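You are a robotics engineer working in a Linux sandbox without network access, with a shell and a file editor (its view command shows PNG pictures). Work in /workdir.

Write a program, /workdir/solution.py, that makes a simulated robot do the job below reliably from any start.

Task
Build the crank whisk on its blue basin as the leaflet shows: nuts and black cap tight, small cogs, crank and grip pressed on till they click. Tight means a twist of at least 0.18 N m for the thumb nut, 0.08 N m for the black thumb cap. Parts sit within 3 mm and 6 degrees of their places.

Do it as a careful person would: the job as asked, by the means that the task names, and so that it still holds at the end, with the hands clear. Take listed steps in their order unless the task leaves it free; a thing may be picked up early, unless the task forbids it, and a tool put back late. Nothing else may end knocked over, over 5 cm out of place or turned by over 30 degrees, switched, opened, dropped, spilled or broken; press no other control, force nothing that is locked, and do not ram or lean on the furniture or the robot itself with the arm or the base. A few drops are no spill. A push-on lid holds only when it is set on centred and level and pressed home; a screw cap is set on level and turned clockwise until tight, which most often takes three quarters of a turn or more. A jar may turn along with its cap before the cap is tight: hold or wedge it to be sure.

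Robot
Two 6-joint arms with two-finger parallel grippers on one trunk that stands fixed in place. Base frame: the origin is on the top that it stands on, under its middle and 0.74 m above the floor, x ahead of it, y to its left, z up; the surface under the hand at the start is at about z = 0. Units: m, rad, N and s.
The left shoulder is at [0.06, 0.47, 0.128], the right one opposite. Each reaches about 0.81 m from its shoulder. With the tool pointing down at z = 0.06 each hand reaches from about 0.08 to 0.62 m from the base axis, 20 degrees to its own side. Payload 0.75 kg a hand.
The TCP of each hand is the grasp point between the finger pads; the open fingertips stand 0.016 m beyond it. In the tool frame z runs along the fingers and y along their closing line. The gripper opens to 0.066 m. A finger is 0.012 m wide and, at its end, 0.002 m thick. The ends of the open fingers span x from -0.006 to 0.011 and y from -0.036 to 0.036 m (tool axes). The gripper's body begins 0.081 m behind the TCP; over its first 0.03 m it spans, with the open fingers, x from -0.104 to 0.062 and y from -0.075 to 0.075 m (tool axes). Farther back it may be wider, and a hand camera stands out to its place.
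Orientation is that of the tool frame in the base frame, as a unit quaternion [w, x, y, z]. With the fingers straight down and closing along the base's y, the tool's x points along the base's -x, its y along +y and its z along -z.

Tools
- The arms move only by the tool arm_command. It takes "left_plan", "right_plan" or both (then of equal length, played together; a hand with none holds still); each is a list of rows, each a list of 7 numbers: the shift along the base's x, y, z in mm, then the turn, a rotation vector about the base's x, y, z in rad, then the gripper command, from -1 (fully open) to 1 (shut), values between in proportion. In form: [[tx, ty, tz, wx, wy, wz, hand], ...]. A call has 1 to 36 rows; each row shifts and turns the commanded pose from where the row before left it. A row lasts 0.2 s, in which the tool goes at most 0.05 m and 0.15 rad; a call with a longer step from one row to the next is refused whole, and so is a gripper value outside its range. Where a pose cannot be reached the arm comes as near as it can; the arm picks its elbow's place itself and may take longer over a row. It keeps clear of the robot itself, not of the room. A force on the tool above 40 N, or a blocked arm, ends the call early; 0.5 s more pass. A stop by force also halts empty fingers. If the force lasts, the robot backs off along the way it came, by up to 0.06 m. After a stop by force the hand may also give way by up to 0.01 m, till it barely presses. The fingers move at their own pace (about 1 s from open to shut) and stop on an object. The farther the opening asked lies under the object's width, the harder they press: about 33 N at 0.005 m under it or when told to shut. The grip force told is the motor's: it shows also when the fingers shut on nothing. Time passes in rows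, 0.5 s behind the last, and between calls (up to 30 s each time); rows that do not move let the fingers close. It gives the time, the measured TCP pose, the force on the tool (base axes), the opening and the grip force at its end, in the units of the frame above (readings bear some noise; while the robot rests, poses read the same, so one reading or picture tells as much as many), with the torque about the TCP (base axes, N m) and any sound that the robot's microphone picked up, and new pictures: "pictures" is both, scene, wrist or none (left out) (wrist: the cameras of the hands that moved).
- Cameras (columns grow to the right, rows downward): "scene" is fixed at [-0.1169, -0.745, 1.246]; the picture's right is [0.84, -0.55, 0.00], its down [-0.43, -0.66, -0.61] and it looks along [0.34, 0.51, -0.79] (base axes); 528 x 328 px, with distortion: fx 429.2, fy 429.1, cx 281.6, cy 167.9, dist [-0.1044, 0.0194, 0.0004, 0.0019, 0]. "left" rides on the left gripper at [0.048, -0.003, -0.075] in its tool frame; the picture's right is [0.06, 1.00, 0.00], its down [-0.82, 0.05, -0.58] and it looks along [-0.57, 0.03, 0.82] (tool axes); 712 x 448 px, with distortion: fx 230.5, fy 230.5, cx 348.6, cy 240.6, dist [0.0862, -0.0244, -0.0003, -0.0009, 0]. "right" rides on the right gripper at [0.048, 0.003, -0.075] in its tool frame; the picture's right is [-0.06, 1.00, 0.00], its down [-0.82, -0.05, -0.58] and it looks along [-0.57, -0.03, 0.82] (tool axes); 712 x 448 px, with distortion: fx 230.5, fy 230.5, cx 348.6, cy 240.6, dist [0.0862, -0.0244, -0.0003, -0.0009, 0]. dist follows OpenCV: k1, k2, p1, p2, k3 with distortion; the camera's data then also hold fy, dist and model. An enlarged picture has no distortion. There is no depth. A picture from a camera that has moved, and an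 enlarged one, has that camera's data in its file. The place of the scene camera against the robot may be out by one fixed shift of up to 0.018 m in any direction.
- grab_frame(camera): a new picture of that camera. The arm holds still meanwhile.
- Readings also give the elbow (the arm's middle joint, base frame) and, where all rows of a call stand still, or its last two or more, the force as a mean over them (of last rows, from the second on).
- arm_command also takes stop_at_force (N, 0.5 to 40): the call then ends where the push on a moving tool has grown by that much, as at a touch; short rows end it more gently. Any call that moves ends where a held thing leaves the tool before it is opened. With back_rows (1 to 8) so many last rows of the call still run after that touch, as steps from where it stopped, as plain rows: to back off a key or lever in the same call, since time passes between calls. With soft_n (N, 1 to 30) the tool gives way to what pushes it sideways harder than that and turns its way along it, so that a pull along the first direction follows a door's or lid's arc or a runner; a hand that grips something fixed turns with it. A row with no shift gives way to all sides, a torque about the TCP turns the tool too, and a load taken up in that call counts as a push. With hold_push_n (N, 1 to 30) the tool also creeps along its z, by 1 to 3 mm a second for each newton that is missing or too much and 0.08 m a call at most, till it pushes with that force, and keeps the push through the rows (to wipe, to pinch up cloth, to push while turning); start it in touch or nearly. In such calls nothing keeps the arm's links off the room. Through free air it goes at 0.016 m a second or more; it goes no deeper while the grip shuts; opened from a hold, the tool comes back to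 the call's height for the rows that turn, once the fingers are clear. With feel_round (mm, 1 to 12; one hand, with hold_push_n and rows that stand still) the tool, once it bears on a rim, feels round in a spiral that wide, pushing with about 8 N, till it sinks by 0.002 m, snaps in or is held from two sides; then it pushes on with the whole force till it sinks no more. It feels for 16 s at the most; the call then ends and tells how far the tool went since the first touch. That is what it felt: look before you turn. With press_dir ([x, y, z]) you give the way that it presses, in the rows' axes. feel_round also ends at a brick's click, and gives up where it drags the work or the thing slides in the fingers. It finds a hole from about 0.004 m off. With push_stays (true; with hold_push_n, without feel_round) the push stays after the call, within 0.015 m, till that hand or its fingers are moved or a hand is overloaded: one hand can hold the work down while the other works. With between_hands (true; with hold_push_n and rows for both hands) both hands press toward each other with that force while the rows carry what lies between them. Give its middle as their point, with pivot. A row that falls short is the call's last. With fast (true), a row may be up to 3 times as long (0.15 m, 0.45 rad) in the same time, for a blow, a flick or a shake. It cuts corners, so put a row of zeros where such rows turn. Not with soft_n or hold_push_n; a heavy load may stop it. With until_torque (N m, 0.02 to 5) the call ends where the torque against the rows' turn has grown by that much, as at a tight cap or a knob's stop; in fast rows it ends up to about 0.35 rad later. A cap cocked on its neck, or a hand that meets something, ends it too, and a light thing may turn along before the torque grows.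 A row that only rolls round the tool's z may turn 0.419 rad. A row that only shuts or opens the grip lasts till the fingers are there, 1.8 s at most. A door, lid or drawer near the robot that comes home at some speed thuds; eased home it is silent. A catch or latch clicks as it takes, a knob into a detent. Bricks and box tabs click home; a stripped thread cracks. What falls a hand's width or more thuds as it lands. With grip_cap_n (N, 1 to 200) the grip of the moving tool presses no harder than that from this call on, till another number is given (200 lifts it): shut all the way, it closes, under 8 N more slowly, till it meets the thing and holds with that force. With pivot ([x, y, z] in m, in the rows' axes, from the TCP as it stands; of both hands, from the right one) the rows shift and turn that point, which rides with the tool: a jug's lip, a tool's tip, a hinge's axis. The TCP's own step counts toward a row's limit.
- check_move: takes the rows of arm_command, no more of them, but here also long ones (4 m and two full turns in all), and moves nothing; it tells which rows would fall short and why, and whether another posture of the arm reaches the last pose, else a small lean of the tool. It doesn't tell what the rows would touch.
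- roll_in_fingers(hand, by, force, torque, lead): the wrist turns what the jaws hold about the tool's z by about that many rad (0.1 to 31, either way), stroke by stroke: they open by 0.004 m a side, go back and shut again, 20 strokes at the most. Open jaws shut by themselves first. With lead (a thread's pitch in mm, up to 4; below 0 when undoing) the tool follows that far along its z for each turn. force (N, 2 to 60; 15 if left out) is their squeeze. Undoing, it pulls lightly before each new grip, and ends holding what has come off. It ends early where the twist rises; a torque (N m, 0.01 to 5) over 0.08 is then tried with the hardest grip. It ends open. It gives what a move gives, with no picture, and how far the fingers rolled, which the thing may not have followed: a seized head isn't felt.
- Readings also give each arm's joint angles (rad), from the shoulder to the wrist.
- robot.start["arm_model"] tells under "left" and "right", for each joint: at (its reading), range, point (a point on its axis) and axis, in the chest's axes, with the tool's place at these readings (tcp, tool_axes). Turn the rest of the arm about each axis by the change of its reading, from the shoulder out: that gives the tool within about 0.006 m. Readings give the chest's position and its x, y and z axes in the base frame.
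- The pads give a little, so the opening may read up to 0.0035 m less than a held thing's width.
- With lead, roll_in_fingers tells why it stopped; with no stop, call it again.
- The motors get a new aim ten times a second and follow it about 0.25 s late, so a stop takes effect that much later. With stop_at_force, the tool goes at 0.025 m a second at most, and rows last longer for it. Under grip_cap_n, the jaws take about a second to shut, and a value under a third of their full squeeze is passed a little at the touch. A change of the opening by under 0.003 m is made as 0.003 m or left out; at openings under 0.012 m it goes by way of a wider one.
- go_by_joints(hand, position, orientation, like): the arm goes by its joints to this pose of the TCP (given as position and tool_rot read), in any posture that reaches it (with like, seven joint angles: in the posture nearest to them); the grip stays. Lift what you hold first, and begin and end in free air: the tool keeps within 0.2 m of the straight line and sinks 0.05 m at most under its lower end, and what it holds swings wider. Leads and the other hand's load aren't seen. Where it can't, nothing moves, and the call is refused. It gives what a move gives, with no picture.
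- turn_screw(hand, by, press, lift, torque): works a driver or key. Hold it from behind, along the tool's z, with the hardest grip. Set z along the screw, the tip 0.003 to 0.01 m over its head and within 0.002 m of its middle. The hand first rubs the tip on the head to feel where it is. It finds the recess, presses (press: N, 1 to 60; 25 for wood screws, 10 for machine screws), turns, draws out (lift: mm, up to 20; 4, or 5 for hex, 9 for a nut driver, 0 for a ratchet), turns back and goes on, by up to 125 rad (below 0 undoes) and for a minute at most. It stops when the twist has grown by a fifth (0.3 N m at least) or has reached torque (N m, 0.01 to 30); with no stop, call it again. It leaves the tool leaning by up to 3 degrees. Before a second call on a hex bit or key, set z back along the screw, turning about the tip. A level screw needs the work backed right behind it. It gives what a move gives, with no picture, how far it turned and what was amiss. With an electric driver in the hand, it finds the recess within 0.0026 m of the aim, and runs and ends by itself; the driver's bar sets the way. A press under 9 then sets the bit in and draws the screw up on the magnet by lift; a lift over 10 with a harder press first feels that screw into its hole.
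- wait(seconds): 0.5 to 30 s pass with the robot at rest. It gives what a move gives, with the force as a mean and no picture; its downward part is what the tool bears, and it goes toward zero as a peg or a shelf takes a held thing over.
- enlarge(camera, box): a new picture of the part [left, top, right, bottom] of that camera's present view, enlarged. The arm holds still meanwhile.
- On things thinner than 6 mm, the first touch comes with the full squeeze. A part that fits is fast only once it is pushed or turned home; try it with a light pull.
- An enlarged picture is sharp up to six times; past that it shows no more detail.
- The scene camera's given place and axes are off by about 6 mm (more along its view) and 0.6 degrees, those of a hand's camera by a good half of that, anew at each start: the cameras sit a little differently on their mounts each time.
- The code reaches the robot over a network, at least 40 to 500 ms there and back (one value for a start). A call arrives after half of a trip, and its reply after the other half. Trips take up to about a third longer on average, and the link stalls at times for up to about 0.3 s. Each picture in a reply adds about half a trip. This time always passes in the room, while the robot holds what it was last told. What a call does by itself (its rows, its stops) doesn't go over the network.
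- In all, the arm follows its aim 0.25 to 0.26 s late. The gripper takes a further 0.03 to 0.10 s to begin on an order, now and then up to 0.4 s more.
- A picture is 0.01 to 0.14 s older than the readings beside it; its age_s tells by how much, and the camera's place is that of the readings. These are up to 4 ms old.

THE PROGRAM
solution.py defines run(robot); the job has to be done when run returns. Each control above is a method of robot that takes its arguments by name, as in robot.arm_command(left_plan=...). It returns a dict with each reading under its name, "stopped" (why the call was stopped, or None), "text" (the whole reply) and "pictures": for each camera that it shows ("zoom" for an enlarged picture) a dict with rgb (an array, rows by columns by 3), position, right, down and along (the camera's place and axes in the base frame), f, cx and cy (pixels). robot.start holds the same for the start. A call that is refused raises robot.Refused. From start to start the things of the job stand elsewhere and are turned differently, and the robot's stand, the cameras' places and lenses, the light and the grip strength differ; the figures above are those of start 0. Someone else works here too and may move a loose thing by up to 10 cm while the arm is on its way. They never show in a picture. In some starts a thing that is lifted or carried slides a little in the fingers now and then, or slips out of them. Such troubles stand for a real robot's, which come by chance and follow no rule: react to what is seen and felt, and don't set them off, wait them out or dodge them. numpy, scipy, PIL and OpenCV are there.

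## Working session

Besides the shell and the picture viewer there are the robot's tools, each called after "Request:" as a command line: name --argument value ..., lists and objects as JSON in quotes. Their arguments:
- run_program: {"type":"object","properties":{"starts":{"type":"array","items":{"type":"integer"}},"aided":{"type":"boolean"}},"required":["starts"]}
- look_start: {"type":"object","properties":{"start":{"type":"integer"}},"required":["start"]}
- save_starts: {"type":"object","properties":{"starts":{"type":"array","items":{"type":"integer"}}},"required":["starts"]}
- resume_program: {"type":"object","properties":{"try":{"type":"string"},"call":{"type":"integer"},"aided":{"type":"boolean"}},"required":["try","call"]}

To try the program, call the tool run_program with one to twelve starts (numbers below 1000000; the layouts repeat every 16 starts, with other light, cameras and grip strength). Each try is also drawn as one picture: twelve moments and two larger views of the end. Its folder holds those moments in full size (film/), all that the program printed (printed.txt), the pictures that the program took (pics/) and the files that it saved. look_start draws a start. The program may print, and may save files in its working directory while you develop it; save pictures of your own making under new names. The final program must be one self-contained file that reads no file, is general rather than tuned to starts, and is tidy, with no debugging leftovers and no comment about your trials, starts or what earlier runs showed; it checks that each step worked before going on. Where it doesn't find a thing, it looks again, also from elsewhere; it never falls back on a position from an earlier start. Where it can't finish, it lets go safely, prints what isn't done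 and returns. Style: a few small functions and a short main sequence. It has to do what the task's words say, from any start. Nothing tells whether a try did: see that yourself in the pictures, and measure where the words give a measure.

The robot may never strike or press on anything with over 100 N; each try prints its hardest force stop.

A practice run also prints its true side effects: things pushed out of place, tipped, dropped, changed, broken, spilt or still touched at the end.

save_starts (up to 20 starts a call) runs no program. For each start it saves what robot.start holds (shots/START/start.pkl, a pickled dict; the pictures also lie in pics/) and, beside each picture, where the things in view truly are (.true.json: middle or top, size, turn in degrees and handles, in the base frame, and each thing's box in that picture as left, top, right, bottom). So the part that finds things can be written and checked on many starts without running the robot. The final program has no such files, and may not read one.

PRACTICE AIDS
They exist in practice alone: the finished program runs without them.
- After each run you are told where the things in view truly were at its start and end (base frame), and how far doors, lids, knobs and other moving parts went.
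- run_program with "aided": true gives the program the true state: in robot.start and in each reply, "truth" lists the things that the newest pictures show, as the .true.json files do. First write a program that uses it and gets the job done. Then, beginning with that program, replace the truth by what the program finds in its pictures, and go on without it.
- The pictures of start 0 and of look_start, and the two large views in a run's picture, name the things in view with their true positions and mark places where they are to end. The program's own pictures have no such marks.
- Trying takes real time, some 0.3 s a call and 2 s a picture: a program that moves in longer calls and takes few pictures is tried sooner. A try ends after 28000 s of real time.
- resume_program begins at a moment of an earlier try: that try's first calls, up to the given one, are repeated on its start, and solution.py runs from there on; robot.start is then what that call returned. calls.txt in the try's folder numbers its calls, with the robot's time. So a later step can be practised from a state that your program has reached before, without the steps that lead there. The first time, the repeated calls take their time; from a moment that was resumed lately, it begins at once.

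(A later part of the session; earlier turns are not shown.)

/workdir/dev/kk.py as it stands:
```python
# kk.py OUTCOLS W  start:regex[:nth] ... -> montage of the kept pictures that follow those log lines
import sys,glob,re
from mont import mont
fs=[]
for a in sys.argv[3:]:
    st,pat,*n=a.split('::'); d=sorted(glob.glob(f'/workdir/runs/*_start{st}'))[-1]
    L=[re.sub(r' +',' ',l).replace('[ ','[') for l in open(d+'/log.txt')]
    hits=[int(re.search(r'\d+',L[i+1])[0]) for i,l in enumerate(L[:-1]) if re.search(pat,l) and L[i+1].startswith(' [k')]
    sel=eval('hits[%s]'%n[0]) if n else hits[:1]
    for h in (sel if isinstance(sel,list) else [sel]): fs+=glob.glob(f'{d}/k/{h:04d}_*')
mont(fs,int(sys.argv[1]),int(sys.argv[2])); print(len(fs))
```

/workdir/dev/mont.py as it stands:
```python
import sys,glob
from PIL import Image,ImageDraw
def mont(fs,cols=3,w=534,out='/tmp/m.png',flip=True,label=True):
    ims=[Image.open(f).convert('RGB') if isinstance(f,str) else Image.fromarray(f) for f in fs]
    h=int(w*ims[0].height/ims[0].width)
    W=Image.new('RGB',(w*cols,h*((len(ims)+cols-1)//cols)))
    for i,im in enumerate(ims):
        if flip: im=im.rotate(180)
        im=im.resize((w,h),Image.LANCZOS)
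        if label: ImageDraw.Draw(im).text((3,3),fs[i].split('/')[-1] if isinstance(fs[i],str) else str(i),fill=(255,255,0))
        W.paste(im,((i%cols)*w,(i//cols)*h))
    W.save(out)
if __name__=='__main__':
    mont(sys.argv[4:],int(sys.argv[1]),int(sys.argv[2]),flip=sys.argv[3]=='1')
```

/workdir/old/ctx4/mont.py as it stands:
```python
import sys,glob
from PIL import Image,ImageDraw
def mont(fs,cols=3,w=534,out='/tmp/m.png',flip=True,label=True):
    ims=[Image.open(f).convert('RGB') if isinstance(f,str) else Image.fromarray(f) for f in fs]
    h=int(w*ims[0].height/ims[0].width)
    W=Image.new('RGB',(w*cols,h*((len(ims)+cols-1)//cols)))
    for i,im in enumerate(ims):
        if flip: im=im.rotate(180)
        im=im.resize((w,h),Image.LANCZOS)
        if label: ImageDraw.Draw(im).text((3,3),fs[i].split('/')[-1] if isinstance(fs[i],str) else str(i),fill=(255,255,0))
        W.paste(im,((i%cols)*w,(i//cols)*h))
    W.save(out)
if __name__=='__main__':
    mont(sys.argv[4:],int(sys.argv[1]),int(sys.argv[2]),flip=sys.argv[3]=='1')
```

View /workdir/runs/032_start60/film.png

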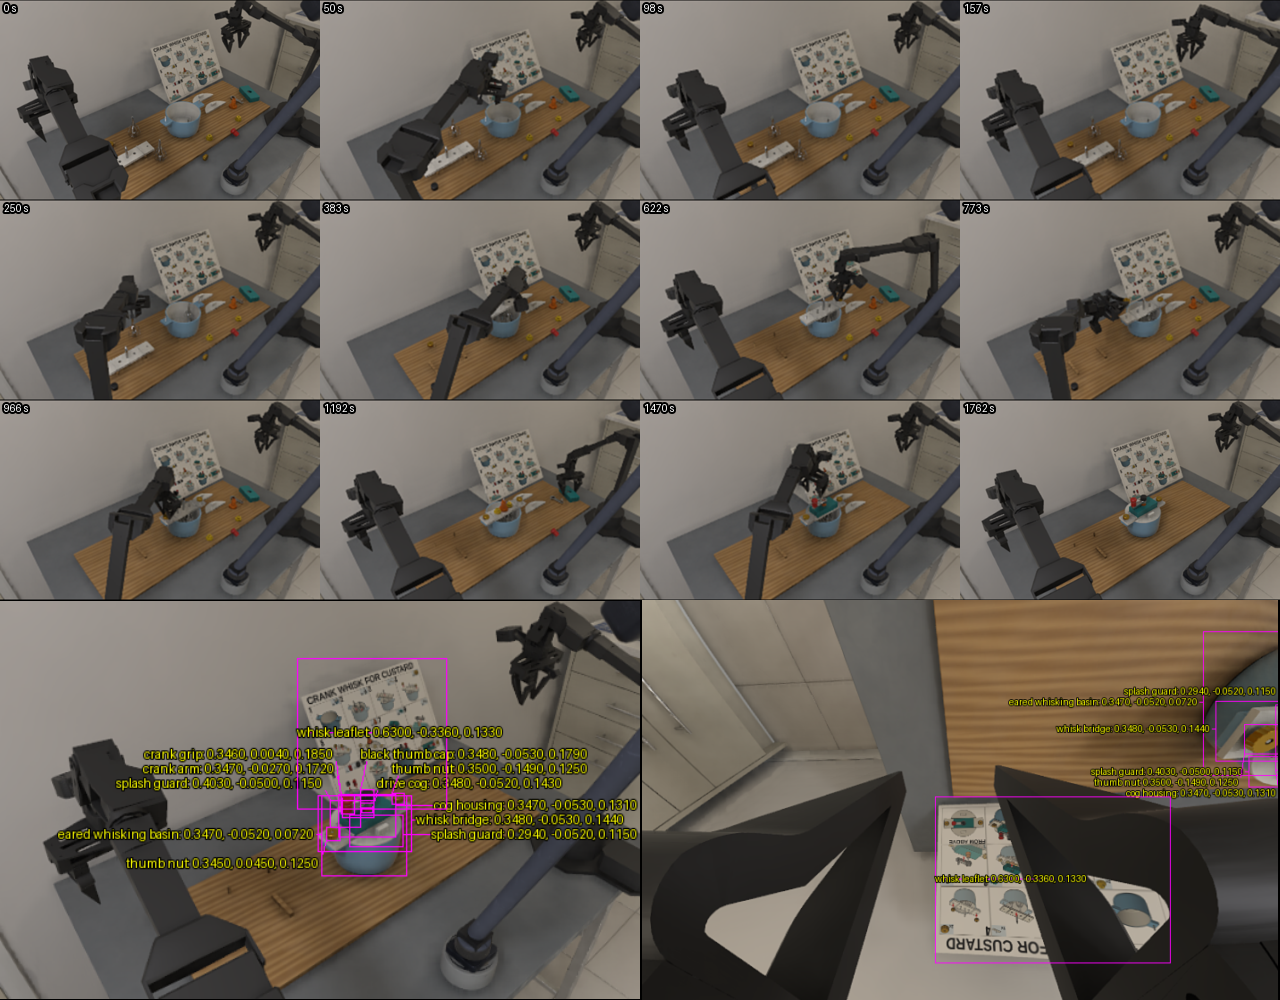

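View /workdir/start0/pics/000_scene.png

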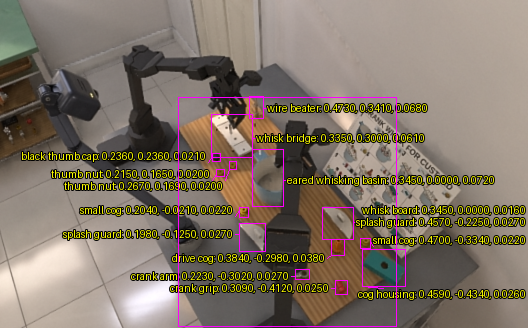

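```bash
cd /workdir; for s in 48 58; do echo "== $s"; tail -14 runs/032_start$s/log.txt | cut -c1-220; cat runs/032_start$s/printed.txt | tail -5 | cut -c1-300; tail -5 runs/032_start$s/calls.txt | cut -c1-200; done; dev/py dev/kk.py 4 320 '48::crank::-1' '48::crank::-2' '58::crank::-1' '58::crank::-2' '48::whisk::-1' '58::whisk::-1' '58::guard::-1' '58::guard::-2'
```

```text
== 48
  see whisk 0.87 at [ 1.02 -1.94 -0.31] moved [ 0.94  0.17 -0.65  0.16  0.07 -0.37] | err [ 1.09 -1.11 -0.41] tilt 0.2/0 yaw -91.0
   [k301]
  see guard 0.74 at [  0.26  -2.87 102.35] moved [ 0.11 -0.62  2.15 -1.67 -0.19  0.26] | err [ 0.47 -0.56  0.76] tilt 1.7/0 yaw 89.0
   [k302]
  seated [ 0.11 -0.62  2.15 -1.67 -0.19  0.26] basin [ 1.15 -2.25 -0.17]
== CK done guard call 1418 t 1746.1
  travel right [  2.08 -56.58 243.9 ] spare 0.872 top 243.9
  see whisk 0.74 at [ 0.01 -0.9  -0.18] moved [-1.14  1.35  0.12  0.01  0.05 -0.16] | err [ 0.07  0.09 -0.28] tilt 0.1/0 yaw -91.0
   [k303]
  see crank 0.66 at [ -0.01  -1.09 160.2 ] moved [ 0.03 -0.1   0.25  0.13 -0.5   1.39] | err [ -4.21 -50.73   3.13] tilt 0.3/1 yaw 79.0
   [k304]
CRANK off 2.054 right [ 0.9   0.45  0.9   0.12  1.66 -0.68]
  travel right [ -74.27 -468.77  320.51] spare 5.0 top 328.562
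ALL DONE 1756.3
1421 1750.4 s enlarge
1422 1751.7 s wait
1423 1751.8 s enlarge
1424 1755.3 s arm_command
1425 1756.3 s arm_command
== 58
  see whisk 0.43 at [ 3.81 -3.5  -0.69] moved [ 2.75 -0.51 -0.22 -0.25  0.06 -0.45] | err [ 2.87 -2.23 -0.8 ] tilt 0.3/0 yaw -97.0
   [k307]
  see guard 0.44 at [ 1.95 -2.15 95.21] moved [-0.98  0.73 -4.59 -0.66  1.93  0.63] | err [-10.89   0.74   9.52] tilt 2.0/90 yaw 83.0
   [k308]
  seated [-0.98  0.73 -4.59 -0.66  1.93  0.63] basin [ 3.92 -3.02 -7.78]
== CK done guard call 1499 t 1870.0
  travel right [ -5.02 -55.38 242.  ] spare 0.458 top 242.002
  see whisk 0.65 at [ 2.94 -2.   -0.46] moved [-0.98  1.01  0.24 -0.09  0.06  0.17] | err [ 2.01 -0.91 -0.56] tilt 0.1/0 yaw -97.0
   [k309]
  see crank 0.52 at [  1.79  -1.64 157.71] moved [-0.79  0.13  0.79  0.86  0.15  1.55] | err [  5.82 -47.95   0.91] tilt 1.1/1 yaw 111.0
   [k310]
CRANK off 1.162 right [ 0.95  0.41  0.96  0.05  1.61 -0.43]
  travel right [ -74.61 -467.1   319.81] spare 5.0 top 326.377
ALL DONE 1880.0
1502 1874.5 s enlarge
1503 1875.8 s wait
1504 1875.9 s enlarge
1505 1879.2 s arm_command
1506 1880.0 s arm_command
8
```

View /tmp/m.png

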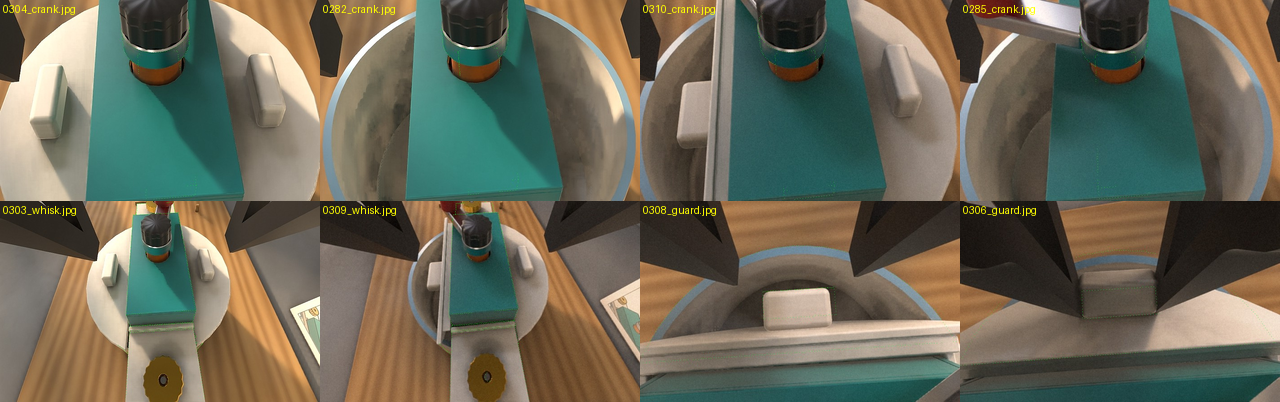

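```bash
cd /workdir; cat dev/dbg.py; grep -n 'see crank' runs/032_start48/log.txt | cut -c1-200 | tail -22;  grep -n 'see crank' runs/032_start58/log.txt | cut -c1-200 | tail -18
```

```text
import numpy as np, cv2, pickle, os
np.set_printoptions(precision=2, suppress=True, linewidth=220)
STATE = dict(n=0, robot=None, quiet=False)
def log(*a):
    if STATE['quiet']: return
    with open('log.txt', 'a') as f: print(*[round(x, 3) if isinstance(x, (float, np.floating)) else x for x in a], file=f)
def overlay(v, items):
    im = v.rgb.copy()
    for it, c in zip(items, [(0, 255, 0), (255, 0, 255), (0, 255, 255), (255, 255, 0)] * 9):
        P, D = v.edges(it[0], it[1], most=1500)
        u = np.round(v.pixels(P)).astype(int)
        im[u[:, 1], u[:, 0]] = c
    return im
def keep(v, items, tag):
    if STATE['quiet']: return
    STATE['n'] += 1
    os.makedirs('k', exist_ok=True)
    cv2.imwrite(f"k/{STATE['n']:04d}_{tag}.jpg", overlay(v, items)[:, :, ::-1], [cv2.IMWRITE_JPEG_QUALITY, 90])
    log(f"   [k{STATE['n']}]")
def pack(v, **k):
    return dict(png=cv2.imencode('.png', v.rgb)[1], f=v.f, centre=v.centre, T=v.T, q=getattr(v, 'q', None), tool=v.screens[0][1] if v.screens else None, **k)
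NAMES = {'whisk bridge': 'bridge', 'wire beater': 'beater', 'splash guard': 'guard', 'drive cog': 'drive', 'cog housing': 'housing', 'small cog': 'cog', 'thumb nut': 'nut', 'crank arm': 'crank', 'black thumb cap': 'cap', 'crank grip': 'grip'}
def truths(robot):
    """name, centre in the room's frame, record"""
    T = robot.start['truth']; b = [t for t in T if 'basin' in t['name']][0]
    a = np.radians(b['yaw'] + 90); R = np.array([[np.cos(a), np.sin(a), 0], [-np.sin(a), np.cos(a), 0], [0, 0, 1]])
    return [(NAMES[t['name']], R @ (np.array(t['centre']) - np.array(b['centre']) * [1, 1, 0]) * 1000, t) for t in T if t['name'] in NAMES]
def extra(r):
    import re
    return ' | '.join(l for l in r['text'].split('\n') if not re.match(r'(left_|right_|chest |t: |(left|right) joints allow|truth|stops so far[^|]*N$|$)', l))[:500]
def room_frame(truth):
    b = [t for t in truth if 'basin' in t['name']][0]
    a = np.radians(b['yaw'] + 90); T = np.eye(4)
    T[:3, :3] = [[np.cos(a), -np.sin(a), 0], [np.sin(a), np.cos(a), 0], [0, 0, 1]]; T[:2, 3] = np.array(b['centre'][:2]) * 1000
    return T
KNAME = {'bridge': 'whisk bridge', 'beater': 'wire beater', 'guard': 'splash guard', 'drive cog': 'drive cog', 'housing': 'cog housing', 'small cog': 'small cog', 'thumb nut': 'thumb nut', 'crank': 'crank arm', 'thumb cap': 'black thumb cap', 'grip': 'crank grip', 'basin': 'eared whisking basin'}
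def truth_of(arm, kind, T):
    tr = STATE.get('truth')
    if not tr or 'room' not in STATE: return ''
    c = T[:3, :3] @ kind.middle + T[:3, 3]; Ri = np.linalg.inv(STATE['room'])
    C = [(Ri[:3, :3] @ (np.array(t['centre']) * 1000) + Ri[:3, 3], t) for t in tr if t['name'] == KNAME[kind.name]]
    if not C: return ''
    p, t = min(C, key=lambda e: np.linalg.norm(e[0] - c))
    return f"| err {c - p} tilt {np.degrees(np.arccos(np.clip(T[2, 2], -1, 1))):.1f}/{t['tilt']} yaw {t['yaw']}"
class Spy:
    """counts calls, keeps the newest truth"""
    def __init__(self, robot, n=0):
        self.r, self.start, self.Refused, self.n, self.t = robot, robot.start, robot.Refused, n, robot.start.get('t', 0)
    def __getattr__(self, name):
        f = getattr(self.r, name)
        def call(**k):
            self.n += 1
            r = f(**k)
            self.t = r.get('t', self.t)
            if r.get('truth'): STATE['truth'] = r['truth']
            return r
        return call
def checkpoint(shop, tag):
    spy = shop.arms[0].robot
    if 'start_truth' in STATE and 'room' not in STATE: STATE['room'] = room_frame(STATE['start_truth'])
    r = spy.wait(seconds=.5)
    arms = [{k: v for k, v in a.__dict__.items() if k not in ('robot', 'reply', 'part', 'lens')} for a in shop.arms]
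    os.makedirs('ck', exist_ok=True)
    pickle.dump(dict(arms=arms, lens=[dict(a.lens, rgb=np.zeros(a.lens['rgb'].shape[:2] + (0,))) for a in shop.arms], lead=shop.lead,
                     parts=[(p.kind.name, {k: v for k, v in p.__dict__.items() if k != 'kind'}) for p in shop.parts], room=STATE.get('room'), n=spy.n),
                open(f"ck/{r['t']:.1f}_{spy.n}.pkl", 'wb'))
    log(f'== CK {tag} call {spy.n} t {r["t"]}')
def unpickle(f, g, spy=None):
    d = pickle.load(open(f, 'rb')); kinds = {k.name: k for k in g.values() if isinstance(k, g['Kind'])}
    shop = g['Shop'].__new__(g['Shop']); shop.arms, shop.parts, shop.lead, shop.chance = [], [], d['lead'], 0
    for ad, lens in zip(d['arms'], d['lens']):
        a = g['Arm'].__new__(g['Arm']); a.__dict__.update(ad); a.robot, a.part, a.lens, a.clicked = spy, None, lens, False; shop.arms.append(a)
        if spy: a.read(spy.start)
    for n, pd in d['parts']:
        p = g['Part'].__new__(g['Part']); p.__dict__.update(pd); p.kind = kinds[n]; shop.parts.append(p)
    shop.basin, shop.leaflet = shop.parts[:2]
    if d['room'] is not None: STATE['room'] = d['room']
    if spy: spy.n = d['n']
    return shop
def restore(robot, g):
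    import glob
    s = robot.start
    if s.get('t', 0) < 1: return None
    st = os.getcwd().split('_')[-1]
    fs = sorted(glob.glob(f"/workdir/runs/*_{st}/ck/*.pkl"), key=lambda f: (round(abs(float(os.path.basename(f).split('_')[0]) - s['t']), 1), -os.path.getmtime(f)))
    log('restored', fs[0], s['t'])
    return unpickle(fs[0], g, Spy(robot))
893:  see crank 0.69 at [ -99.4  -314.89   14.38] moved [ 0.53 -1.37  0.27 -0.4   0.85  0.76] | err [ 0.63 -1.41  2.08] tilt 0.6/0 yaw 152.0
895:  see crank 0.69 at [ -99.42 -314.97   14.39] moved [-0.02 -0.07  0.01 -0.    0.1  -0.03] | err [ 0.64 -1.47  2.13] tilt 0.6/0 yaw 152.0
899:  see crank 0.69 at [-100.78 -315.54   45.45] moved [-0.08 -0.15  0.57  0.79 -0.23 -0.65] | err [ 0.19 -1.31  2.26] tilt 0.4/0 yaw 153.0
903:  see crank 0.76 at [ -1.02   1.6  197.06] moved [ 0.01  0.05  0.29 -0.03  0.05 -0.05] | err [ 1.14 -0.27  1.59] tilt 0.8/1 yaw -92.0
908:  see crank 0.78 at [  1.82   0.   179.35] moved [-0.04  0.03  0.    0.14  0.05  0.02] | err [0.74 0.33 2.26] tilt 0.2/0 yaw -90.0
919:  see crank 0.81 at [  2.12  -0.15 160.65] moved [ 0.03 -0.03 -0.21 -0.2  -0.2   0.02] | err [1.07 0.35 1.82] tilt 0.9/1 yaw -90.0
926:  see crank 0.82 at [  1.61  -0.42 160.47] moved [ 1.01  0.51 -1.4  -1.38  0.14  0.23] | err [0.61 0.25 2.92] tilt 1.4/0 yaw -90.0
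935:  see crank 0.71 at [  0.13  -0.4  159.16] moved [ 0.92  0.36 -0.43 -0.62 -1.2   0.35] | err [-1.46  0.06  1.27] tilt 1.4/0 yaw -90.0
939:  see crank 0.76 at [  0.12  -0.66 159.36] moved [ 0.48 -0.04 -0.26  0.08  0.63  0.24] | err [-1.28 -0.22  1.44] tilt 0.8/0 yaw -90.0
948:  see crank 0.74 at [ -0.07  -0.78 157.84] moved [-0.52  0.08  1.51 -0.15  0.11  0.05] | err [-0.44 -0.3   0.99] tilt 0.8/0 yaw -90.0
971:  see crank 0.63 at [  0.04  -0.56 159.39] moved [ 1.25  1.35  0.91  1.2  -0.51  0.37] | err [-0.35 -0.39  2.01] tilt 1.1/0 yaw -90.0
978:  see crank 0.67 at [ -0.07  -0.42 159.32] moved [-0.06  0.31  0.19  0.02  0.42 -0.01] | err [-0.3  -0.26  1.94] tilt 0.8/0 yaw -90.0
995:  see crank 0.44 at [  0.15   0.27 158.51] moved [-0.96 -1.58  0.1   0.69 -0.68 -3.58] | err [-0.49  1.3   0.82] tilt 1.7/2 yaw -93.0
1005:  see crank 0.73 at [ -0.47  -0.8  159.71] moved [-0.42 -0.61  1.47  1.03  0.61  0.23] | err [-0.81 -0.03  1.57] tilt 2.3/2 yaw -93.0
1011:  see crank 0.66 at [ -0.46  -1.52 159.97] moved [-0.47  0.27 -0.32  0.2   0.47  0.75] | err [-0.51 -0.81  1.76] tilt 2.4/2 yaw -93.0
1022:  see crank 0.71 at [ -0.32  -1.36 159.46] moved [ 0.14 -0.06  0.02  0.1   0.29 -0.57] | err [-0.51 -0.66  1.21] tilt 2.5/2 yaw -93.0
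1031:  see crank 0.81 at [ -0.4   -1.43 159.86] moved [ 0.36 -0.04  0.22 -0.69 -0.1  -0.62] | err [-0.83 -0.55  1.91] tilt 1.8/2 yaw -93.0
1037:  see crank 0.81 at [ -0.78  -1.5  159.79] moved [-0.39 -0.31 -0.22 -0.51  0.39 -0.53] | err [-1.13 -0.53  2.07] tilt 1.4/1 yaw -91.0
1202:  see crank 0.63 at [ -0.65  -1.37 160.35] moved [ 0.44  0.58  0.25 -1.62  0.34  1.21] | err [ -8.42 -49.98   3.33] tilt 0.8/1 yaw 71.0
1291:  see crank 0.66 at [ -0.01  -1.09 160.2 ] moved [ 0.03 -0.1   0.25  0.13 -0.5   1.39] | err [ -4.21 -50.73   3.13] tilt 0.3/1 yaw 79.0
919:  see crank 0.65 at [  36.82 -453.18   43.96] moved [ 0.33 -0.26  0.7  -0.17 -0.41 -0.51] | err [-0.02 -0.45  1.93] tilt 0.7/0 yaw 11.0
923:  see crank 0.71 at [  2.31  -0.33 195.83] moved [ 0.05  0.13  0.34  0.48 -0.26  0.07] | err [ 1.16 -0.04  1.31] tilt 0.9/1 yaw -97.0
928:  see crank 0.71 at [  1.81  -1.4  176.8 ] moved [-0.01  0.01  0.05  0.08  0.18 -0.02] | err [0.81 0.22 1.86] tilt 0.6/1 yaw -97.0
939:  see crank 0.68 at [  1.43  -1.02 160.4 ] moved [ 0.02  0.02 -0.05 -0.09 -0.31  0.08] | err [0.67 0.51 1.37] tilt 0.5/1 yaw -97.0
946:  see crank 0.75 at [  1.57  -1.41 160.55] moved [ 1.06 -0.17 -1.61  0.35  0.17  0.29] | err [ 0.77 -0.03  2.25] tilt 0.4/0 yaw -97.0
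954:  see crank 0.68 at [  0.38  -1.21 159.58] moved [ 0.69 -0.77 -0.97  0.45 -1.42  0.54] | err [-0.63  0.11  1.16] tilt 1.5/0 yaw -97.0
958:  see crank 0.61 at [  0.4   -0.84 159.36] moved [ 0.04  0.59 -0.26  0.77 -0.45  0.12] | err [-0.55  0.27  0.59] tilt 2.2/0 yaw -97.0
967:  see crank 0.62 at [  0.06  -0.73 157.47] moved [-0.81  0.06  0.46  0.05  0.33  1.03] | err [ 0.48  0.34 -0.31] tilt 2.0/0 yaw -96.0
989:  see crank 0.6 at [ -0.49  -1.31 159.22] moved [ 0.6  -0.88  1.67 -0.76  1.49 -2.66] | err [ 0.01 -0.03  1.82] tilt 0.6/0 yaw -96.0
996:  see crank 0.6 at [ -0.53  -1.39 158.92] moved [-0.12  0.07 -0.33 -0.09 -0.16  0.14] | err [-0.06 -0.09  1.56] tilt 0.5/0 yaw -96.0
1014:  see crank 0.56 at [ -0.61  -1.03 159.04] moved [-0.43  0.32  0.18  1.81  0.41  1.93] | err [0.18 0.8  0.91] tilt 2.3/1 yaw -95.0
1024:  see crank 0.73 at [ -0.82  -2.2  159.94] moved [ 0.08 -0.45  0.61  0.48 -1.05  0.24] | err [-0.32 -0.48  1.55] tilt 2.9/1 yaw -95.0
1030:  see crank 0.65 at [ -1.08  -2.48 159.05] moved [ 0.36 -0.27 -0.44 -0.09  1.79 -0.31] | err [-0.15 -0.74  0.77] tilt 2.9/1 yaw -95.0
1041:  see crank 0.66 at [ -0.71  -2.4  159.  ] moved [ 0.02 -0.31 -0.09 -0.2  -0.64  0.99] | err [-0.52 -0.64  0.79] tilt 2.5/1 yaw -95.0
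1050:  see crank 0.76 at [ -0.64  -2.85 159.56] moved [-0.23 -0.14  0.85 -0.81 -0.58  0.06] | err [-0.65 -0.89  1.68] tilt 1.7/1 yaw -95.0
1195:  see crank 0.62 at [  0.09  -2.11 158.71] moved [-0.56  1.17 -0.6  -2.2  -1.17  1.95] | err [ 20.51 -36.64   1.76] tilt 1.5/1 yaw 151.0
1201:  see crank 0.52 at [ -0.08  -1.25 156.95] moved [-0.16  0.59 -1.99 -1.24  0.53 -0.4 ] | err [ 18.58 -35.29   0.51] tilt 2.0/1 yaw 151.0
1359:  see crank 0.52 at [  1.79  -1.64 157.71] moved [-0.79  0.13  0.79  0.86  0.15  1.55] | err [  5.82 -47.95   0.91] tilt 1.1/1 yaw 111.0
```

```bash
cd /workdir; sed -n '1040,1204p' runs/032_start48/log.txt | grep -v '\[k' | grep -v 'see whisk' | cut -c1-170 | grep -v '    aim\|  lower\|  held' | head -90; ls runs/032_start48/k | grep cap | tr '\n' ' '
```

```text
INSTALL thumb cap [ 0.  0. 63.]
  route thumb cap 12.918 direct 12.918 left take 10.574 put 2.344 left 0.0 G [-0.26  0.   -0.97] 26 to [ -0.19  -0.84 170.4 ] [0. 0. 1.]
  travel right [ -74.27 -468.77  320.51] spare 5.0 top 325.567
  travel left [-103.17  219.58   66.46] spare 4.343 top 315.422
  see thumb cap 0.89 at [-108.92  236.69   10.98] moved [-3.99  2.3   3.32  0.42 -0.17  0.  ] | err [ 0.03  0.73 -1.72] tilt 0.4/0 yaw -98.0
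  see thumb cap 0.78 at [-108.35  235.38   10.52] moved [ 0.58 -1.31 -0.46 -3.46 -1.42 -0.11] | err [ 0.4  -0.08 -2.2 ] tilt 4.1/0 yaw -98.0
  width 24.9 32.7 held0 [-1.29  0.28 19.12]
  see thumb cap 0.64 at [-108.52  236.03   41.38] moved [ 0.09  1.19  0.82  2.85  2.44 29.19] | err [ 0.43  0.09 -1.32] tilt 0.5/0 yaw -99.0
  travel left [  0.29   4.12 232.19] spare 1.659 top 232.188
  see thumb cap 0.65 at [ -1.07  -2.35 213.2 ] moved [ 0.05 -0.05 -0.   -0.41 -0.28 29.02] | err [ 0.89  0.7  -1.5 ] tilt 0.5/1 yaw 74.0
  see thumb cap 0.65 at [ -1.66  -1.13 187.82] moved [-0.02 -0.    0.03 -0.01  0.16 -1.06] | err [ 0.38 -0.15 -1.88] tilt 0.3/0 yaw 73.0
  see thumb cap 0.6 at [  0.75   0.09 172.46] moved [ 0.01 -0.15  0.1  -0.81  0.   -1.79] | err [ 0.71  0.07 -1.24] tilt 0.3/0 yaw 72.0
  on [ 0.25  0.96  2.84  0.08 -0.27 -0.14]
    relax [ -0.18 -16.99  -8.7   -0.09   1.56   0.27] 
  see thumb cap 0.71 at [  1.22   1.53 171.77] moved [ 1.2   2.29 -2.34  4.93 -3.18 -2.08] | err [ 0.75  0.82 -1.97] tilt 5.9/0 yaw 72.0
  seated [   1.2     2.29    2.66    5.62    6.42 -164.29] basin [ 0.02 -0.76 -0.61]
== CK set thumb cap call 1177 t 1420.4
TIGHTEN left 21 [ 0.3   0.07 -0.95]
  travel left [-15.36  -4.2  230.28] spare 1.347 top 231.091
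  see thumb cap 0.55 at [  1.44   0.12 171.99] moved [ 1.09  0.6   0.08  0.08 -0.74 27.96] | err [ 1.34  0.08 -1.71] tilt 0.7/0 yaw 72.0
  see thumb cap 0.61 at [  1.45  -0.25 172.04] moved [ 1.11 -0.73  1.6  -0.29 -0.05 28.93] | err [ 1.36 -0.29 -1.66] tilt 0.7/0 yaw 72.0
    relax [ -0.38 -18.98  -9.09   0.41   3.69   2.76] 
  stroke 1.333 26.0 [-4.13 -7.8  16.93 -0.85 -0.74 -4.93] [-0.07, -0.24, 0.17]
    relax [  0.21 -20.32   5.64  -1.84  -8.73   0.82] 
FAILED install the whisk is not where it was 1451.2 call 1199
    relax [ -0.15 -18.47  -9.68  -1.51   4.76   0.89] 
    relax [ -0.81 -18.93  -3.32   0.94   0.43  -1.05] 
  travel left [-56.38  71.5  306.88] spare 5.0 top 306.884
FAILED install the whisk is not to be seen 1460.7 call 1208
    relax [ -0.26 -17.19  -5.52   0.91   0.44   0.56] 
    relax [  0. -18.   0.   0.  -6.   0.] 
  travel left [-36.69  86.63 305.63] spare 16.625 top 331.641
== CK set thumb cap call 1218 t 1471.7
TIGHTEN right 21 [-0.24  0.29 -0.93]
  travel left [-73.35 470.59 320.12] spare 5.0 top 325.759
  travel right [ 15.44 -16.22 231.57] spare 5.0 top 338.426
  see thumb cap 0.44 at [  1.54  -2.22 175.73] moved [-2.01 -1.72 -3.08 -1.25 -0.42 22.11] | err [ 1.38 -2.13  2.02] tilt 1.3/0 yaw -54.0
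  see thumb cap 0.56 at [ -0.78  -0.27 172.8 ] moved [-0.28  3.16  1.32  1.32  1.38 -7.53] | err [-0.74 -0.36 -0.9 ] tilt 0.7/0 yaw -54.0
    relax [ -0.61 -16.53  -9.47   2.3    3.81   3.85] 
  stroke 1.309 25.8 [ -1.72  -4.74  11.79  -2.45 -16.5    0.32] [0.45, 0.0, 0.24]
    relax [ -0.33 -20.28  -4.1    0.41  -2.07  -2.33] 
  see thumb cap 0.53 at [ -1.04  -0.34 172.94] moved [-0.47  0.17 -0.5   0.35  0.62 -0.18] | err [-0.91 -0.48  0.23] tilt 1.3/0 yaw 163.0
  seated [  -0.56    1.51    2.08   -1.12    1.59 -164.48] basin [-0.48 -1.85 -0.63]
    relax [  0.26 -14.57  -6.95   1.9   -0.17   0.4 ] 
  stroke 1.301 25.6 [ 0.03  3.02 -0.07  2.91 -7.13 -3.94] [0.25, 0.0, 0.23]
    relax [  1.   -14.59 -13.85  -1.3    5.82  -3.71] 
  see thumb cap 0.52 at [ -0.84  -0.23 172.64] moved [ 0.01 -0.25 -0.4   0.03 -0.3   7.61] | err [-0.73 -0.36 -0.06] tilt 1.2/0 yaw 20.0
  seated [  -0.55    1.26    1.68   -0.89    1.45 -164.49] basin [-0.29 -1.48 -0.58]
    relax [  0.1  -20.01   4.45   2.63 -11.76  -0.9 ] 
  stroke 1.292 25.5 [ -1.21  -5.82  14.05   0.75 -17.63  -7.64] [0.18, -0.2, 0.26]
    relax [  0.32 -19.12  -4.77  -0.34  -0.06  -0.07] 
  see thumb cap 0.52 at [ -1.07  -0.46 172.3 ] moved [ 0.02 -0.23 -0.21  0.3  -0.4  13.18] | err [-0.99 -0.62 -0.4 ] tilt 1.2/0 yaw -123.0
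  seated [  -0.53    1.02    1.47   -0.62    1.63 -164.49] basin [-0.54 -1.49 -0.39]
    relax [  0.21 -19.36   2.07   2.3   -8.26   0.08] 
  stroke 1.303 25.5 [  0.35  -3.92   5.81  -3.32 -15.16   1.25] [0.32, -0.08, 0.28]
    relax [ -0.25 -21.11  -0.83  -0.17  -2.47  -1.76] 
  see thumb cap 0.58 at [ -1.17  -0.34 171.91] moved [ -0.05   0.09  -0.31  -0.14   0.32 -10.04] | err [-1.07  0.51  0.21] tilt 1.2/0 yaw 94.0
  seated [  -0.57    1.12    1.16   -0.81    1.61 -164.49] basin [-0.59 -1.46 -0.53]
    relax [  0.56 -21.29   2.82   0.69  -7.88   1.26] 
  stroke 1.303 25.6 [ -0.17  -7.27  22.11   2.12 -22.63   1.43] [0.43, -0.11, 0.25]
    relax [ -0.81 -19.39  -5.45   1.59   0.66  -3.35] 
  see thumb cap 0.55 at [ -0.94  -0.42 171.6 ] moved [-0.13 -0.17 -0.55 -0.1   0.21 -2.  ] | err [-0.82  0.44 -0.1 ] tilt 1.3/0 yaw -48.0
  seated [  -0.71    0.95    0.61   -1.07    1.54 -164.48] basin [-0.23 -1.37 -0.52]
    relax [  0.96 -18.05  -2.37   1.58  -1.74   2.45] 
  stroke 1.302 25.8 [ -0.76  -3.61   9.26  -7.59 -16.19   0.92] [0.49, -0.06, 0.24]
    relax [  0.2  -16.98  -9.63  -0.42   2.    -3.21] 
  see thumb cap 0.52 at [ -0.87  -0.7  171.24] moved [ 0.28  0.11 -0.39  0.43 -0.93 33.59] | err [-0.8   0.15  0.54] tilt 1.1/0 yaw 169.0
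  seated [  -0.43    1.06    0.21   -0.54    1.51 -164.49] basin [-0.44 -1.76 -0.54]
    relax [  0.4  -17.13  -7.46   2.54  -0.99   0.19] 
  stroke 1.294 26.2 [ 0.96  1.83 -1.01  0.05 -6.66 -7.27] [0.52, -0.16, 0.39]
    relax [  0.22 -18.5   -7.54  -0.38   1.49  -2.95] 
  see thumb cap 0.54 at [ -1.    -0.8  171.17] moved [ 0.01 -0.12  0.13  0.32  0.14 -2.25] | err [-0.92  0.01  0.47] tilt 1.5/0 yaw 74.0
  seated [  -0.41    0.94    0.34   -0.61    2.01 -164.48] basin [-0.59 -1.74 -0.7 ]
    relax [ -0.29 -14.82  -9.86   3.92   3.89  -1.31] 
    >> 1639.9 stopped in row 3 (right hand): the torque grew by the amount asked; the commanded pose is now the measured one
    relax [  0.12 -17.41  -1.39   0.01  -5.29   0.38] 
    twist -1.319 0.018 [-0.51, 0.09, 0.35]
  stroke -1.319 25.8 [ -279.49   -25.86    48.73   756.81   -50.66 -2624.63] [-0.51, 0.09, 0.35]
    relax [  0.27 -17.19  -9.17   0.23   1.27   5.73] 
  see thumb cap 0.54 at [ -0.92  -0.93 170.98] moved [-0.24 -0.38 -0.65 -0.38 -0.54 29.58] | err [-0.84 -0.02  0.28] tilt 0.8/0 yaw 74.0
  seated [  -0.65    0.57   -0.32   -0.68    1.01 -164.49] basin [-0.27 -1.5  -0.79]
    relax [  0.78 -21.63   2.36   0.62  -6.71  -0.88] 
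== CK done thumb cap call 1330 t 1651.7
  travel right [ -1.83 -57.79 243.2 ] spare 0.895 top 245.467
  see crank 0.63 at [ -0.65  -1.37 160.35] moved [ 0.44  0.58  0.25 -1.62  0.34  1.21] | err [ -8.42 -49.98   3.33] tilt 0.8/1 yaw 71.0
CRANK off 0.663 right [ 0.91  0.41  0.97  0.13  1.61 -0.65]
0244_cap.jpg 0245_cap.jpg 0246_cap.jpg 0247_cap.jpg 0249_cap.jpg 0251_cap.jpg 0253_cap.jpg 0255_cap.jpg 0257_cap.jpg 0262_cap.jpg 0264_cap.jpg 0266_cap.jpg 0268_cap.jpg 0270_cap.jpg 0272_cap.jpg 0274_cap.jpg 0276_cap.jpg 0278_cap.jpg 0280_cap.jpg 
```

```bash
cd /workdir; dev/py dev/kk.py 5 256 '48::025[6-9]_whisk::0' '48::0258::0' '48::0259::0' '48::0260::0' '48::0261::0' '48::0263::0' '48::0265::0' '48::0267::0' '48::0269::0' '48::0271::0' '48::0273::0' '48::0275::0' '48::0277::0' '48::0279::0' '48::0281::0'; sed -n '1204,1210p' runs/032_start48/log.txt | cut -c1-100; cat dev/arm.py
```

```text
CRANK off 0.663 right [ 0.91  0.41  0.97  0.13  1.61 -0.65]
INSTALL guard [ 1.   0.  88.5]
  route guard 17.76 direct 17.76 left take 2.288 put 15.472 left 0.0 G [-0.   -0.26 -0.97] 11.0 to [
  route guard 36.988 direct 1042.369 right take 0.133 put 0.001 left 36.853 G [ 0.  0. -1.] 11.0 to 
  travel right [ -74.27 -468.77  320.51] spare 5.0 top 326.428
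  travel left [-150.59 -115.16   82.77] spare 5.0 top 332.538
  see guard 0.77 at [-201.15 -129.78   10.94] moved [-1.98  0.88  0.27 -1.6  -0.63 -0.28] | err [-1.
from core import *  # DEV

# ---------------------------------------------------------------- the arms

UPPER, BEND, FORE, HAND = 305.85, .196, 300., 199.7
LIMITS = np.array([[-2.6, -1.7, .42, -2.3, .3, -2.85], [2.6, 1.15, 2.82, 2.3, 2.05, 2.85]])
PLAY = np.array([3, 17, 4, 2, 2, 2.5]) / 1000      # how far a moving joint trails its command
SAG = np.array([0, -18, 0, 0, -6, 0]) / 1000       # and how far the weight holds it off
SHOULDER, WRIST, ROLL = np.eye(6)[1], np.eye(6)[3:], np.eye(6)[5]
DOWN = np.diag([-1., 1, -1])
OPEN = 66
FINGER_TIP = [(-26.2, -16.5, 17.1, 4.1, 20.45), (16.1, -1.2, 8.8, -.15, 1.37), (16.1, 3.8, 3.8, .6, .6)]
FINGER_HULL = [(-70, -33, 31, 6, 52), (-52, -27, 30, 5, 50), (-42, -23, 27, 4, 45), (-30, -19, 20, 3.4, 24),
               (16.8, -1.7, 9.4, -.7, 2), (16.8, 3.8, 3.8, .6, .6)]

def forward(q):
    """Tool pose, from the shoulder, at these joint angles."""
    q = np.moveaxis(q, -1, 0)
    upper, fore = about(Z, q[0]) @ about(Y, np.array([q[1] + BEND, q[1] + q[2]]))
    tool = fore @ about(Z, q[3]) @ about(Y, q[4]) @ about(Z, q[5])
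    return pose(upper @ Z * UPPER + fore @ Z * FORE + tool @ Z * HAND, tool)

def inverse(T):
    """Joint angles for this tool pose; out of reach, those of the all but stretched arm."""
    x, y, z = np.moveaxis(T[..., :3, 3] - T[..., :3, 2] * HAND, -1, 0)
    d, waist, rise = np.minimum(norm([x, y, z], axis=0), 603), np.arctan2(y, x), np.arctan2(np.hypot(x, y), z)
    a, b = (np.arccos(np.clip((u * u + d * d - v * v) / (2 * u * d), -1, 1)) for u, v in ((UPPER, FORE), (FORE, UPPER)))
    M = about(Y, -rise - b) @ about(Z, -waist) @ T[..., :3, :3]
    return np.stack([waist, rise - a - BEND, a + b + BEND, np.arctan2(M[..., 1, 2], M[..., 0, 2]),
                     np.arccos(np.clip(M[..., 2, 2], -1, 1)), np.arctan2(M[..., 2, 1], -M[..., 2, 0])], -1)

PARKED = inverse(pose([210, 0, 190], about(Y, -.15) @ DOWN))

def jaws(width, sections):
    """Rings of the two fingers, from sections (z, x0, x1, y0, y1) of one that is shut."""
    one = np.array([[(x0, y0, z), (x1, y0, z), (x1, y1, z), (x0, y1, z)] for z, x0, x1, y0, y1 in sections])
    one = one + Y * width / 2
    return one, (one * [1, -1, 1])[:, ::-1]

def camera_pose(picture):
    axes = np.array([picture['right'], picture['down'], picture['along']]).T
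    return pose(1000 * np.array(picture['position']), Rotation.from_matrix(axes).as_matrix())

class Arm:
    """One arm with its hand camera. Poses are those in the room: the readings, corrected by what it has seen."""
    DOUBT = np.r_[50, 50, 10, .015, .015, .1, .01, .01, [.04] * 3, [4] * 3, [.007] * 3]

    def __init__(self, robot, side):
        self.robot, self.side = robot, side
        self.shoulder = pose(1000 * (np.array(robot.start['arm_model'][side]['point'][1]) + robot.start['chest position']))
        self.pads = pose(Y * (-1.1 if side == 'left' else 1.1))       # the middle of the jaws in the tool frame
        self.lens = robot.start['pictures'][side]
        self.base, self.sightings = self.shoulder, []
        self.errors = np.zeros(17)                                    # of the base, five joints and the camera's mount
        self.opening, self.play, self.clicked = OPEN, np.zeros(6), False
        self.part = self.held = None                                  # what it carries, and its pose in the hand
        self.read(robot.start)
        self.order, self.sure = self.q + SAG, False                   # the joint angles that it was last told
        self.mount = inv(self.shoulder @ forward(self.q)) @ camera_pose(self.lens)

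    def read(self, reply):
        w, x, y, z = reply[self.side + '_tool_rot']
        T = pose(1000 * np.array(reply[self.side + '_position']), Rotation.from_quat([x, y, z, w]).as_matrix())
        self.reply, self.q, self.width = reply, inverse(inv(self.shoulder) @ T), 1000 * reply[self.side + '_width']
        if self.part:
            self.part.T = self.tool() @ self.held
        return reply

    def flange(self, q, errors):
        return nudge(self.base, errors[:6]) @ forward(q + np.r_[0, errors[6:11]])

    def tool(self, q=None):
        return self.flange(self.q if q is None else q, self.errors) @ self.pads

    def camera(self, q, errors):
        return self.flange(q, errors) @ nudge(self.mount, errors[11:])

    def joints(self, T):
        return inverse(inv(nudge(self.base, self.errors[:6])) @ T @ inv(self.pads)) - np.r_[0, self.errors[6:11]]

    def heading(self, P):
        x, y = np.moveaxis(P - self.base[:3, 3] - self.errors[:3], -1, 0)[:2]
        return np.arctan2(y, x)

    def lever(self, T):
        return norm((T[:3, 3] - self.base[:3, 3])[:2])

    def facing(self, P, distance, lean, swing=0., roll=0.):
        """Tool pose at which the camera sees P from that distance, clear of the fingers."""
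        R = about(Z, self.heading(P) + swing) @ about(Y, -np.asarray(lean)) @ DOWN @ about(Z, roll + swing)
        return pose(P - R @ (self.mount[:3, 3] + distance * unit(Z - .1 * X)), R)

    def slack(self, T):
        """How far (rad) the joints stay from their limits at T."""
        q = self.joints(T)
        return np.minimum(q - LIMITS[0], LIMITS[1] - q).min(-1)

    def send(self, orders, **options):
        """Give the arm these joint angles, one a row. Tells whether it went through them all."""
        T = forward(np.array([self.order, *orders]))
        plan = [[*map(float, row), max(-1., 1 - 2 * float(self.opening) / OPEN)] for row in gap(T[1:], T[:-1])]
        reply = self.read(self.robot.arm_command(**{self.side + '_plan': plan}, **options))
        if extra(reply): log('    >>', reply['t'], extra(reply))  # DEV
        self.order = orders[-1]
        self.clicked |= 'snap' in reply['text'] or 'click' in reply['text']
        if reply['stopped'] or 'out of reach' in reply['text'] or 'hold_push_n' in options:
            self.order, self.sure, self.play = self.q + SAG, False, np.zeros(6)
        if self.part and 'left the tool' in reply['text']:
            raise Failed(f'the {self.part.kind.name} has slipped out')
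        return not reply['stopped']

    def relax(self):
        """Tell the arm to stand where it stands. That ends any push, and what it was last told is known again."""
        self.order, self.sure, self.play = np.clip(self.q + SAG, *LIMITS + [[-.1], [.1]]), True, np.zeros(6)
        T = self.shoulder @ forward(self.order)
        self.read(self.robot.go_by_joints(hand=self.side, position=(T[:3, 3] / 1000).tolist(),
                                          orientation=np.roll(Rotation.from_matrix(T[:3, :3]).as_quat(), 1).tolist()))
        log('    relax', (self.order - self.q) * 1000, extra(self.reply))  # DEV

    def stay(self, rows=1, **options):
        return self.send([self.order] * rows, **options)

    def follow(self, path, speed=1., **options):
        """Go through these joint angles, each joint led by its play. Tells whether it went unhindered."""
        if not self.sure:
            self.relax()
        orders, reached = [self.order], self.q
        for q in path:
            moves = abs(q - reached) > .0012
            step, play = (q - reached) * moves, np.where(moves, np.sign(q - reached), self.play)
            orders += [*np.linspace(orders[-1], orders[-1] + step + PLAY * (play - self.play), int(abs(step).max() / .1) + 2)[1:]]
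            reached, self.play = reached + step, play
        orders = np.array(orders)
        steps = gap(forward(orders[1:]), forward(orders[:-1]))
        most = .135 if np.ptp(orders[:, :5], axis=0).any() else .4
        rows = np.r_[0, np.cumsum(np.maximum(norm(steps[:, :3], axis=1) / 44, norm(steps[:, 3:], axis=1) / most) + 1e-6)]
        marks = np.linspace(0, rows[-1], int(rows[-1] / speed) + 2)[1:]
        orders = np.stack([np.interp(marks, rows, joint) for joint in orders.T], 1)
        return all(self.send(orders[k:k + 36], **options) for k in range(0, len(orders), 36))

    def slide(self, T, speed=.5, **options):
        """Go straight to T."""
        n = int(norm(gap(T, self.tool()) * [1, 1, 1, 200, 200, 200]) / 25) + 2
        return self.follow(self.joints(between(self.tool(), T, n)[1:]), speed, **options)

    def park(self):
        self.follow(np.linspace(self.q, PARKED, 8))

    def set_jaws(self, width):
        self.opening = min(width, OPEN)
        self.stay()

    def settle(self):
        self.read(self.robot.wait(seconds=.5))

    def look(self, P, screens=()):
        """An enlarged picture that holds the points P."""
        C = apply(inv(self.camera(self.q, self.errors)), P)
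        ray = C[:, :2] / np.maximum(C[:, 2:], 1)
        r2 = np.minimum((ray ** 2).sum(1, keepdims=True), 2)
        k1, k2 = self.lens['dist'][:2]
        uv = ray * (1 + k1 * r2 + k2 * r2 ** 2) * self.lens['f'] + [self.lens['cx'], self.lens['cy']]
        full = np.array(self.lens['rgb'].shape[1::-1])
        low, high = np.clip([uv.min(0), uv.max(0)], 0, full)
        size = full * np.clip(((high - low) / full).max(), 1 / 6, 1)
        corner = np.clip((low + high - size) / 2, 0, full - size)
        picture = self.robot.enlarge(camera=self.side, box=np.r_[corner, corner + size].astype(int).tolist())['pictures']['zoom']
        view = View(picture['rgb'], picture['f'], (picture['cx'], picture['cy']), self.camera(self.q, self.errors),
                    [(Shape(*jaws(self.width, FINGER_HULL), spacing=20), self.tool()), *screens])
        view.q = self.q
        return view

    def calibrate(self, view, seen, known, H):
        """Learn from a view in which a thing seems to be at `seen` and is at `known` (None: it is the fingers)."""
        noise = np.diag(np.r_[[.3] * 3, [.002] * 3] ** 2)
        weight = np.linalg.cholesky(inv(inv(H + np.diag([1e-4] * 3 + [1] * 3)) + noise)).T
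        self.sightings.append((view.q, view.T, seen, self.pads if known is None else known, weight, known is None))
        q, eyes, seen, known, weight, in_hand = map(np.array, zip(*self.sightings))

        def misfit(errors):
            things = np.where(in_hand[:, None, None], self.flange(q, errors) @ known, known)
            off = gap(eyes @ inv(self.camera(q, errors)) @ things, seen)
            return np.r_[(weight @ off[..., None]).ravel(), errors / self.DOUBT]

        for _ in range(3):
            r = misfit(self.errors)
            J = np.stack([misfit(self.errors + e * 1e-3) - r for e in np.diag(self.DOUBT)], 1) * 1e3
            trust = np.r_[np.repeat(1 / (1 + (r[:-17].reshape(-1, 6) ** 2).mean(1) / 25), 6), np.ones(17)]
            self.errors = self.errors - self.DOUBT * np.linalg.solve(J.T @ (J * trust[:, None]), J.T @ (r * trust))
        self.last_misfit = np.sqrt((r[:-17].reshape(-1, 6) ** 2).mean(1))  # DEVTraceback (most recent call last):
  File "/workdir/dev/kk.py", line 9, in <module>
    sel=eval('hits[%s]'%n[0]) if n else hits[:1]
        ~~~~^^^^^^^^^^^^^^^^^
  File "<string>", line 1, in <module>
IndexError: list index out of range
```

```bash
cd /workdir; dev/py dev/kk.py 5 256 '48::0252::0' '48::0256::0' '48::0258::0' '48::0259::0' '48::0260::0' '48::0261::0' '48::0263::0' '48::0265::0' '48::0267::0' '48::0269::0' '48::0271::0' '48::0273::0' '48::0275::0' '48::0277::0' '48::0279::0'
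```

```text
Traceback (most recent call last):
  File "/workdir/dev/kk.py", line 9, in <module>
    sel=eval('hits[%s]'%n[0]) if n else hits[:1]
        ~~~~^^^^^^^^^^^^^^^^^
  File "<string>", line 1, in <module>
IndexError: list index out of range
```

```bash
cd /workdir; cat dev/kk.py dev/mont.py; ls runs/032_start48/k | sed -n '250,283p' | tr '\n' ' '
```

```text
# kk.py OUTCOLS W  start:regex[:nth] ... -> montage of the kept pictures that follow those log lines
import sys,glob,re
from mont import mont
fs=[]
for a in sys.argv[3:]:
    st,pat,*n=a.split('::'); d=sorted(glob.glob(f'/workdir/runs/*_start{st}'))[-1]
    L=[re.sub(r' +',' ',l).replace('[ ','[') for l in open(d+'/log.txt')]
    hits=[int(re.search(r'\d+',L[i+1])[0]) for i,l in enumerate(L[:-1]) if re.search(pat,l) and L[i+1].startswith(' [k')]
    sel=eval('hits[%s]'%n[0]) if n else hits[:1]
    for h in (sel if isinstance(sel,list) else [sel]): fs+=glob.glob(f'{d}/k/{h:04d}_*')
mont(fs,int(sys.argv[1]),int(sys.argv[2])); print(len(fs))
import sys,glob
from PIL import Image,ImageDraw
def mont(fs,cols=3,w=534,out='/tmp/m.png',flip=True,label=True):
    ims=[Image.open(f).convert('RGB') if isinstance(f,str) else Image.fromarray(f) for f in fs]
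    h=int(w*ims[0].height/ims[0].width)
    W=Image.new('RGB',(w*cols,h*((len(ims)+cols-1)//cols)))
    for i,im in enumerate(ims):
        if flip: im=im.rotate(180)
        im=im.resize((w,h),Image.LANCZOS)
        if label: ImageDraw.Draw(im).text((3,3),fs[i].split('/')[-1] if isinstance(fs[i],str) else str(i),fill=(255,255,0))
        W.paste(im,((i%cols)*w,(i//cols)*h))
    W.save(out)
if __name__=='__main__':
    mont(sys.argv[4:],int(sys.argv[1]),int(sys.argv[2]),flip=sys.argv[3]=='1')
0250_whisk.jpg 0251_cap.jpg 0252_whisk.jpg 0253_cap.jpg 0254_whisk.jpg 0255_cap.jpg 0256_whisk.jpg 0257_cap.jpg 0258_whisk.jpg 0259_whisk.jpg 0260_whisk.jpg 0261_whisk.jpg 0262_cap.jpg 0263_whisk.jpg 0264_cap.jpg 0265_whisk.jpg 0266_cap.jpg 0267_whisk.jpg 0268_cap.jpg 0269_whisk.jpg 0270_cap.jpg 0271_whisk.jpg 0272_cap.jpg 0273_whisk.jpg 0274_cap.jpg 0275_whisk.jpg 0276_cap.jpg 0277_whisk.jpg 0278_cap.jpg 0279_whisk.jpg 0280_cap.jpg 0281_whisk.jpg 0282_crank.jpg 0283_guard.jpg 
```

```bash
cd /workdir/runs/032_start48/k; ../../../dev/py ../../../dev/mont.py 5 256 1 0252* 0256* 0258* 0259* 0260* 0261* 0263* 0265* 0267* 0269* 0271* 0273* 0275* 0277* 0279*
```

```text
(no output)
```

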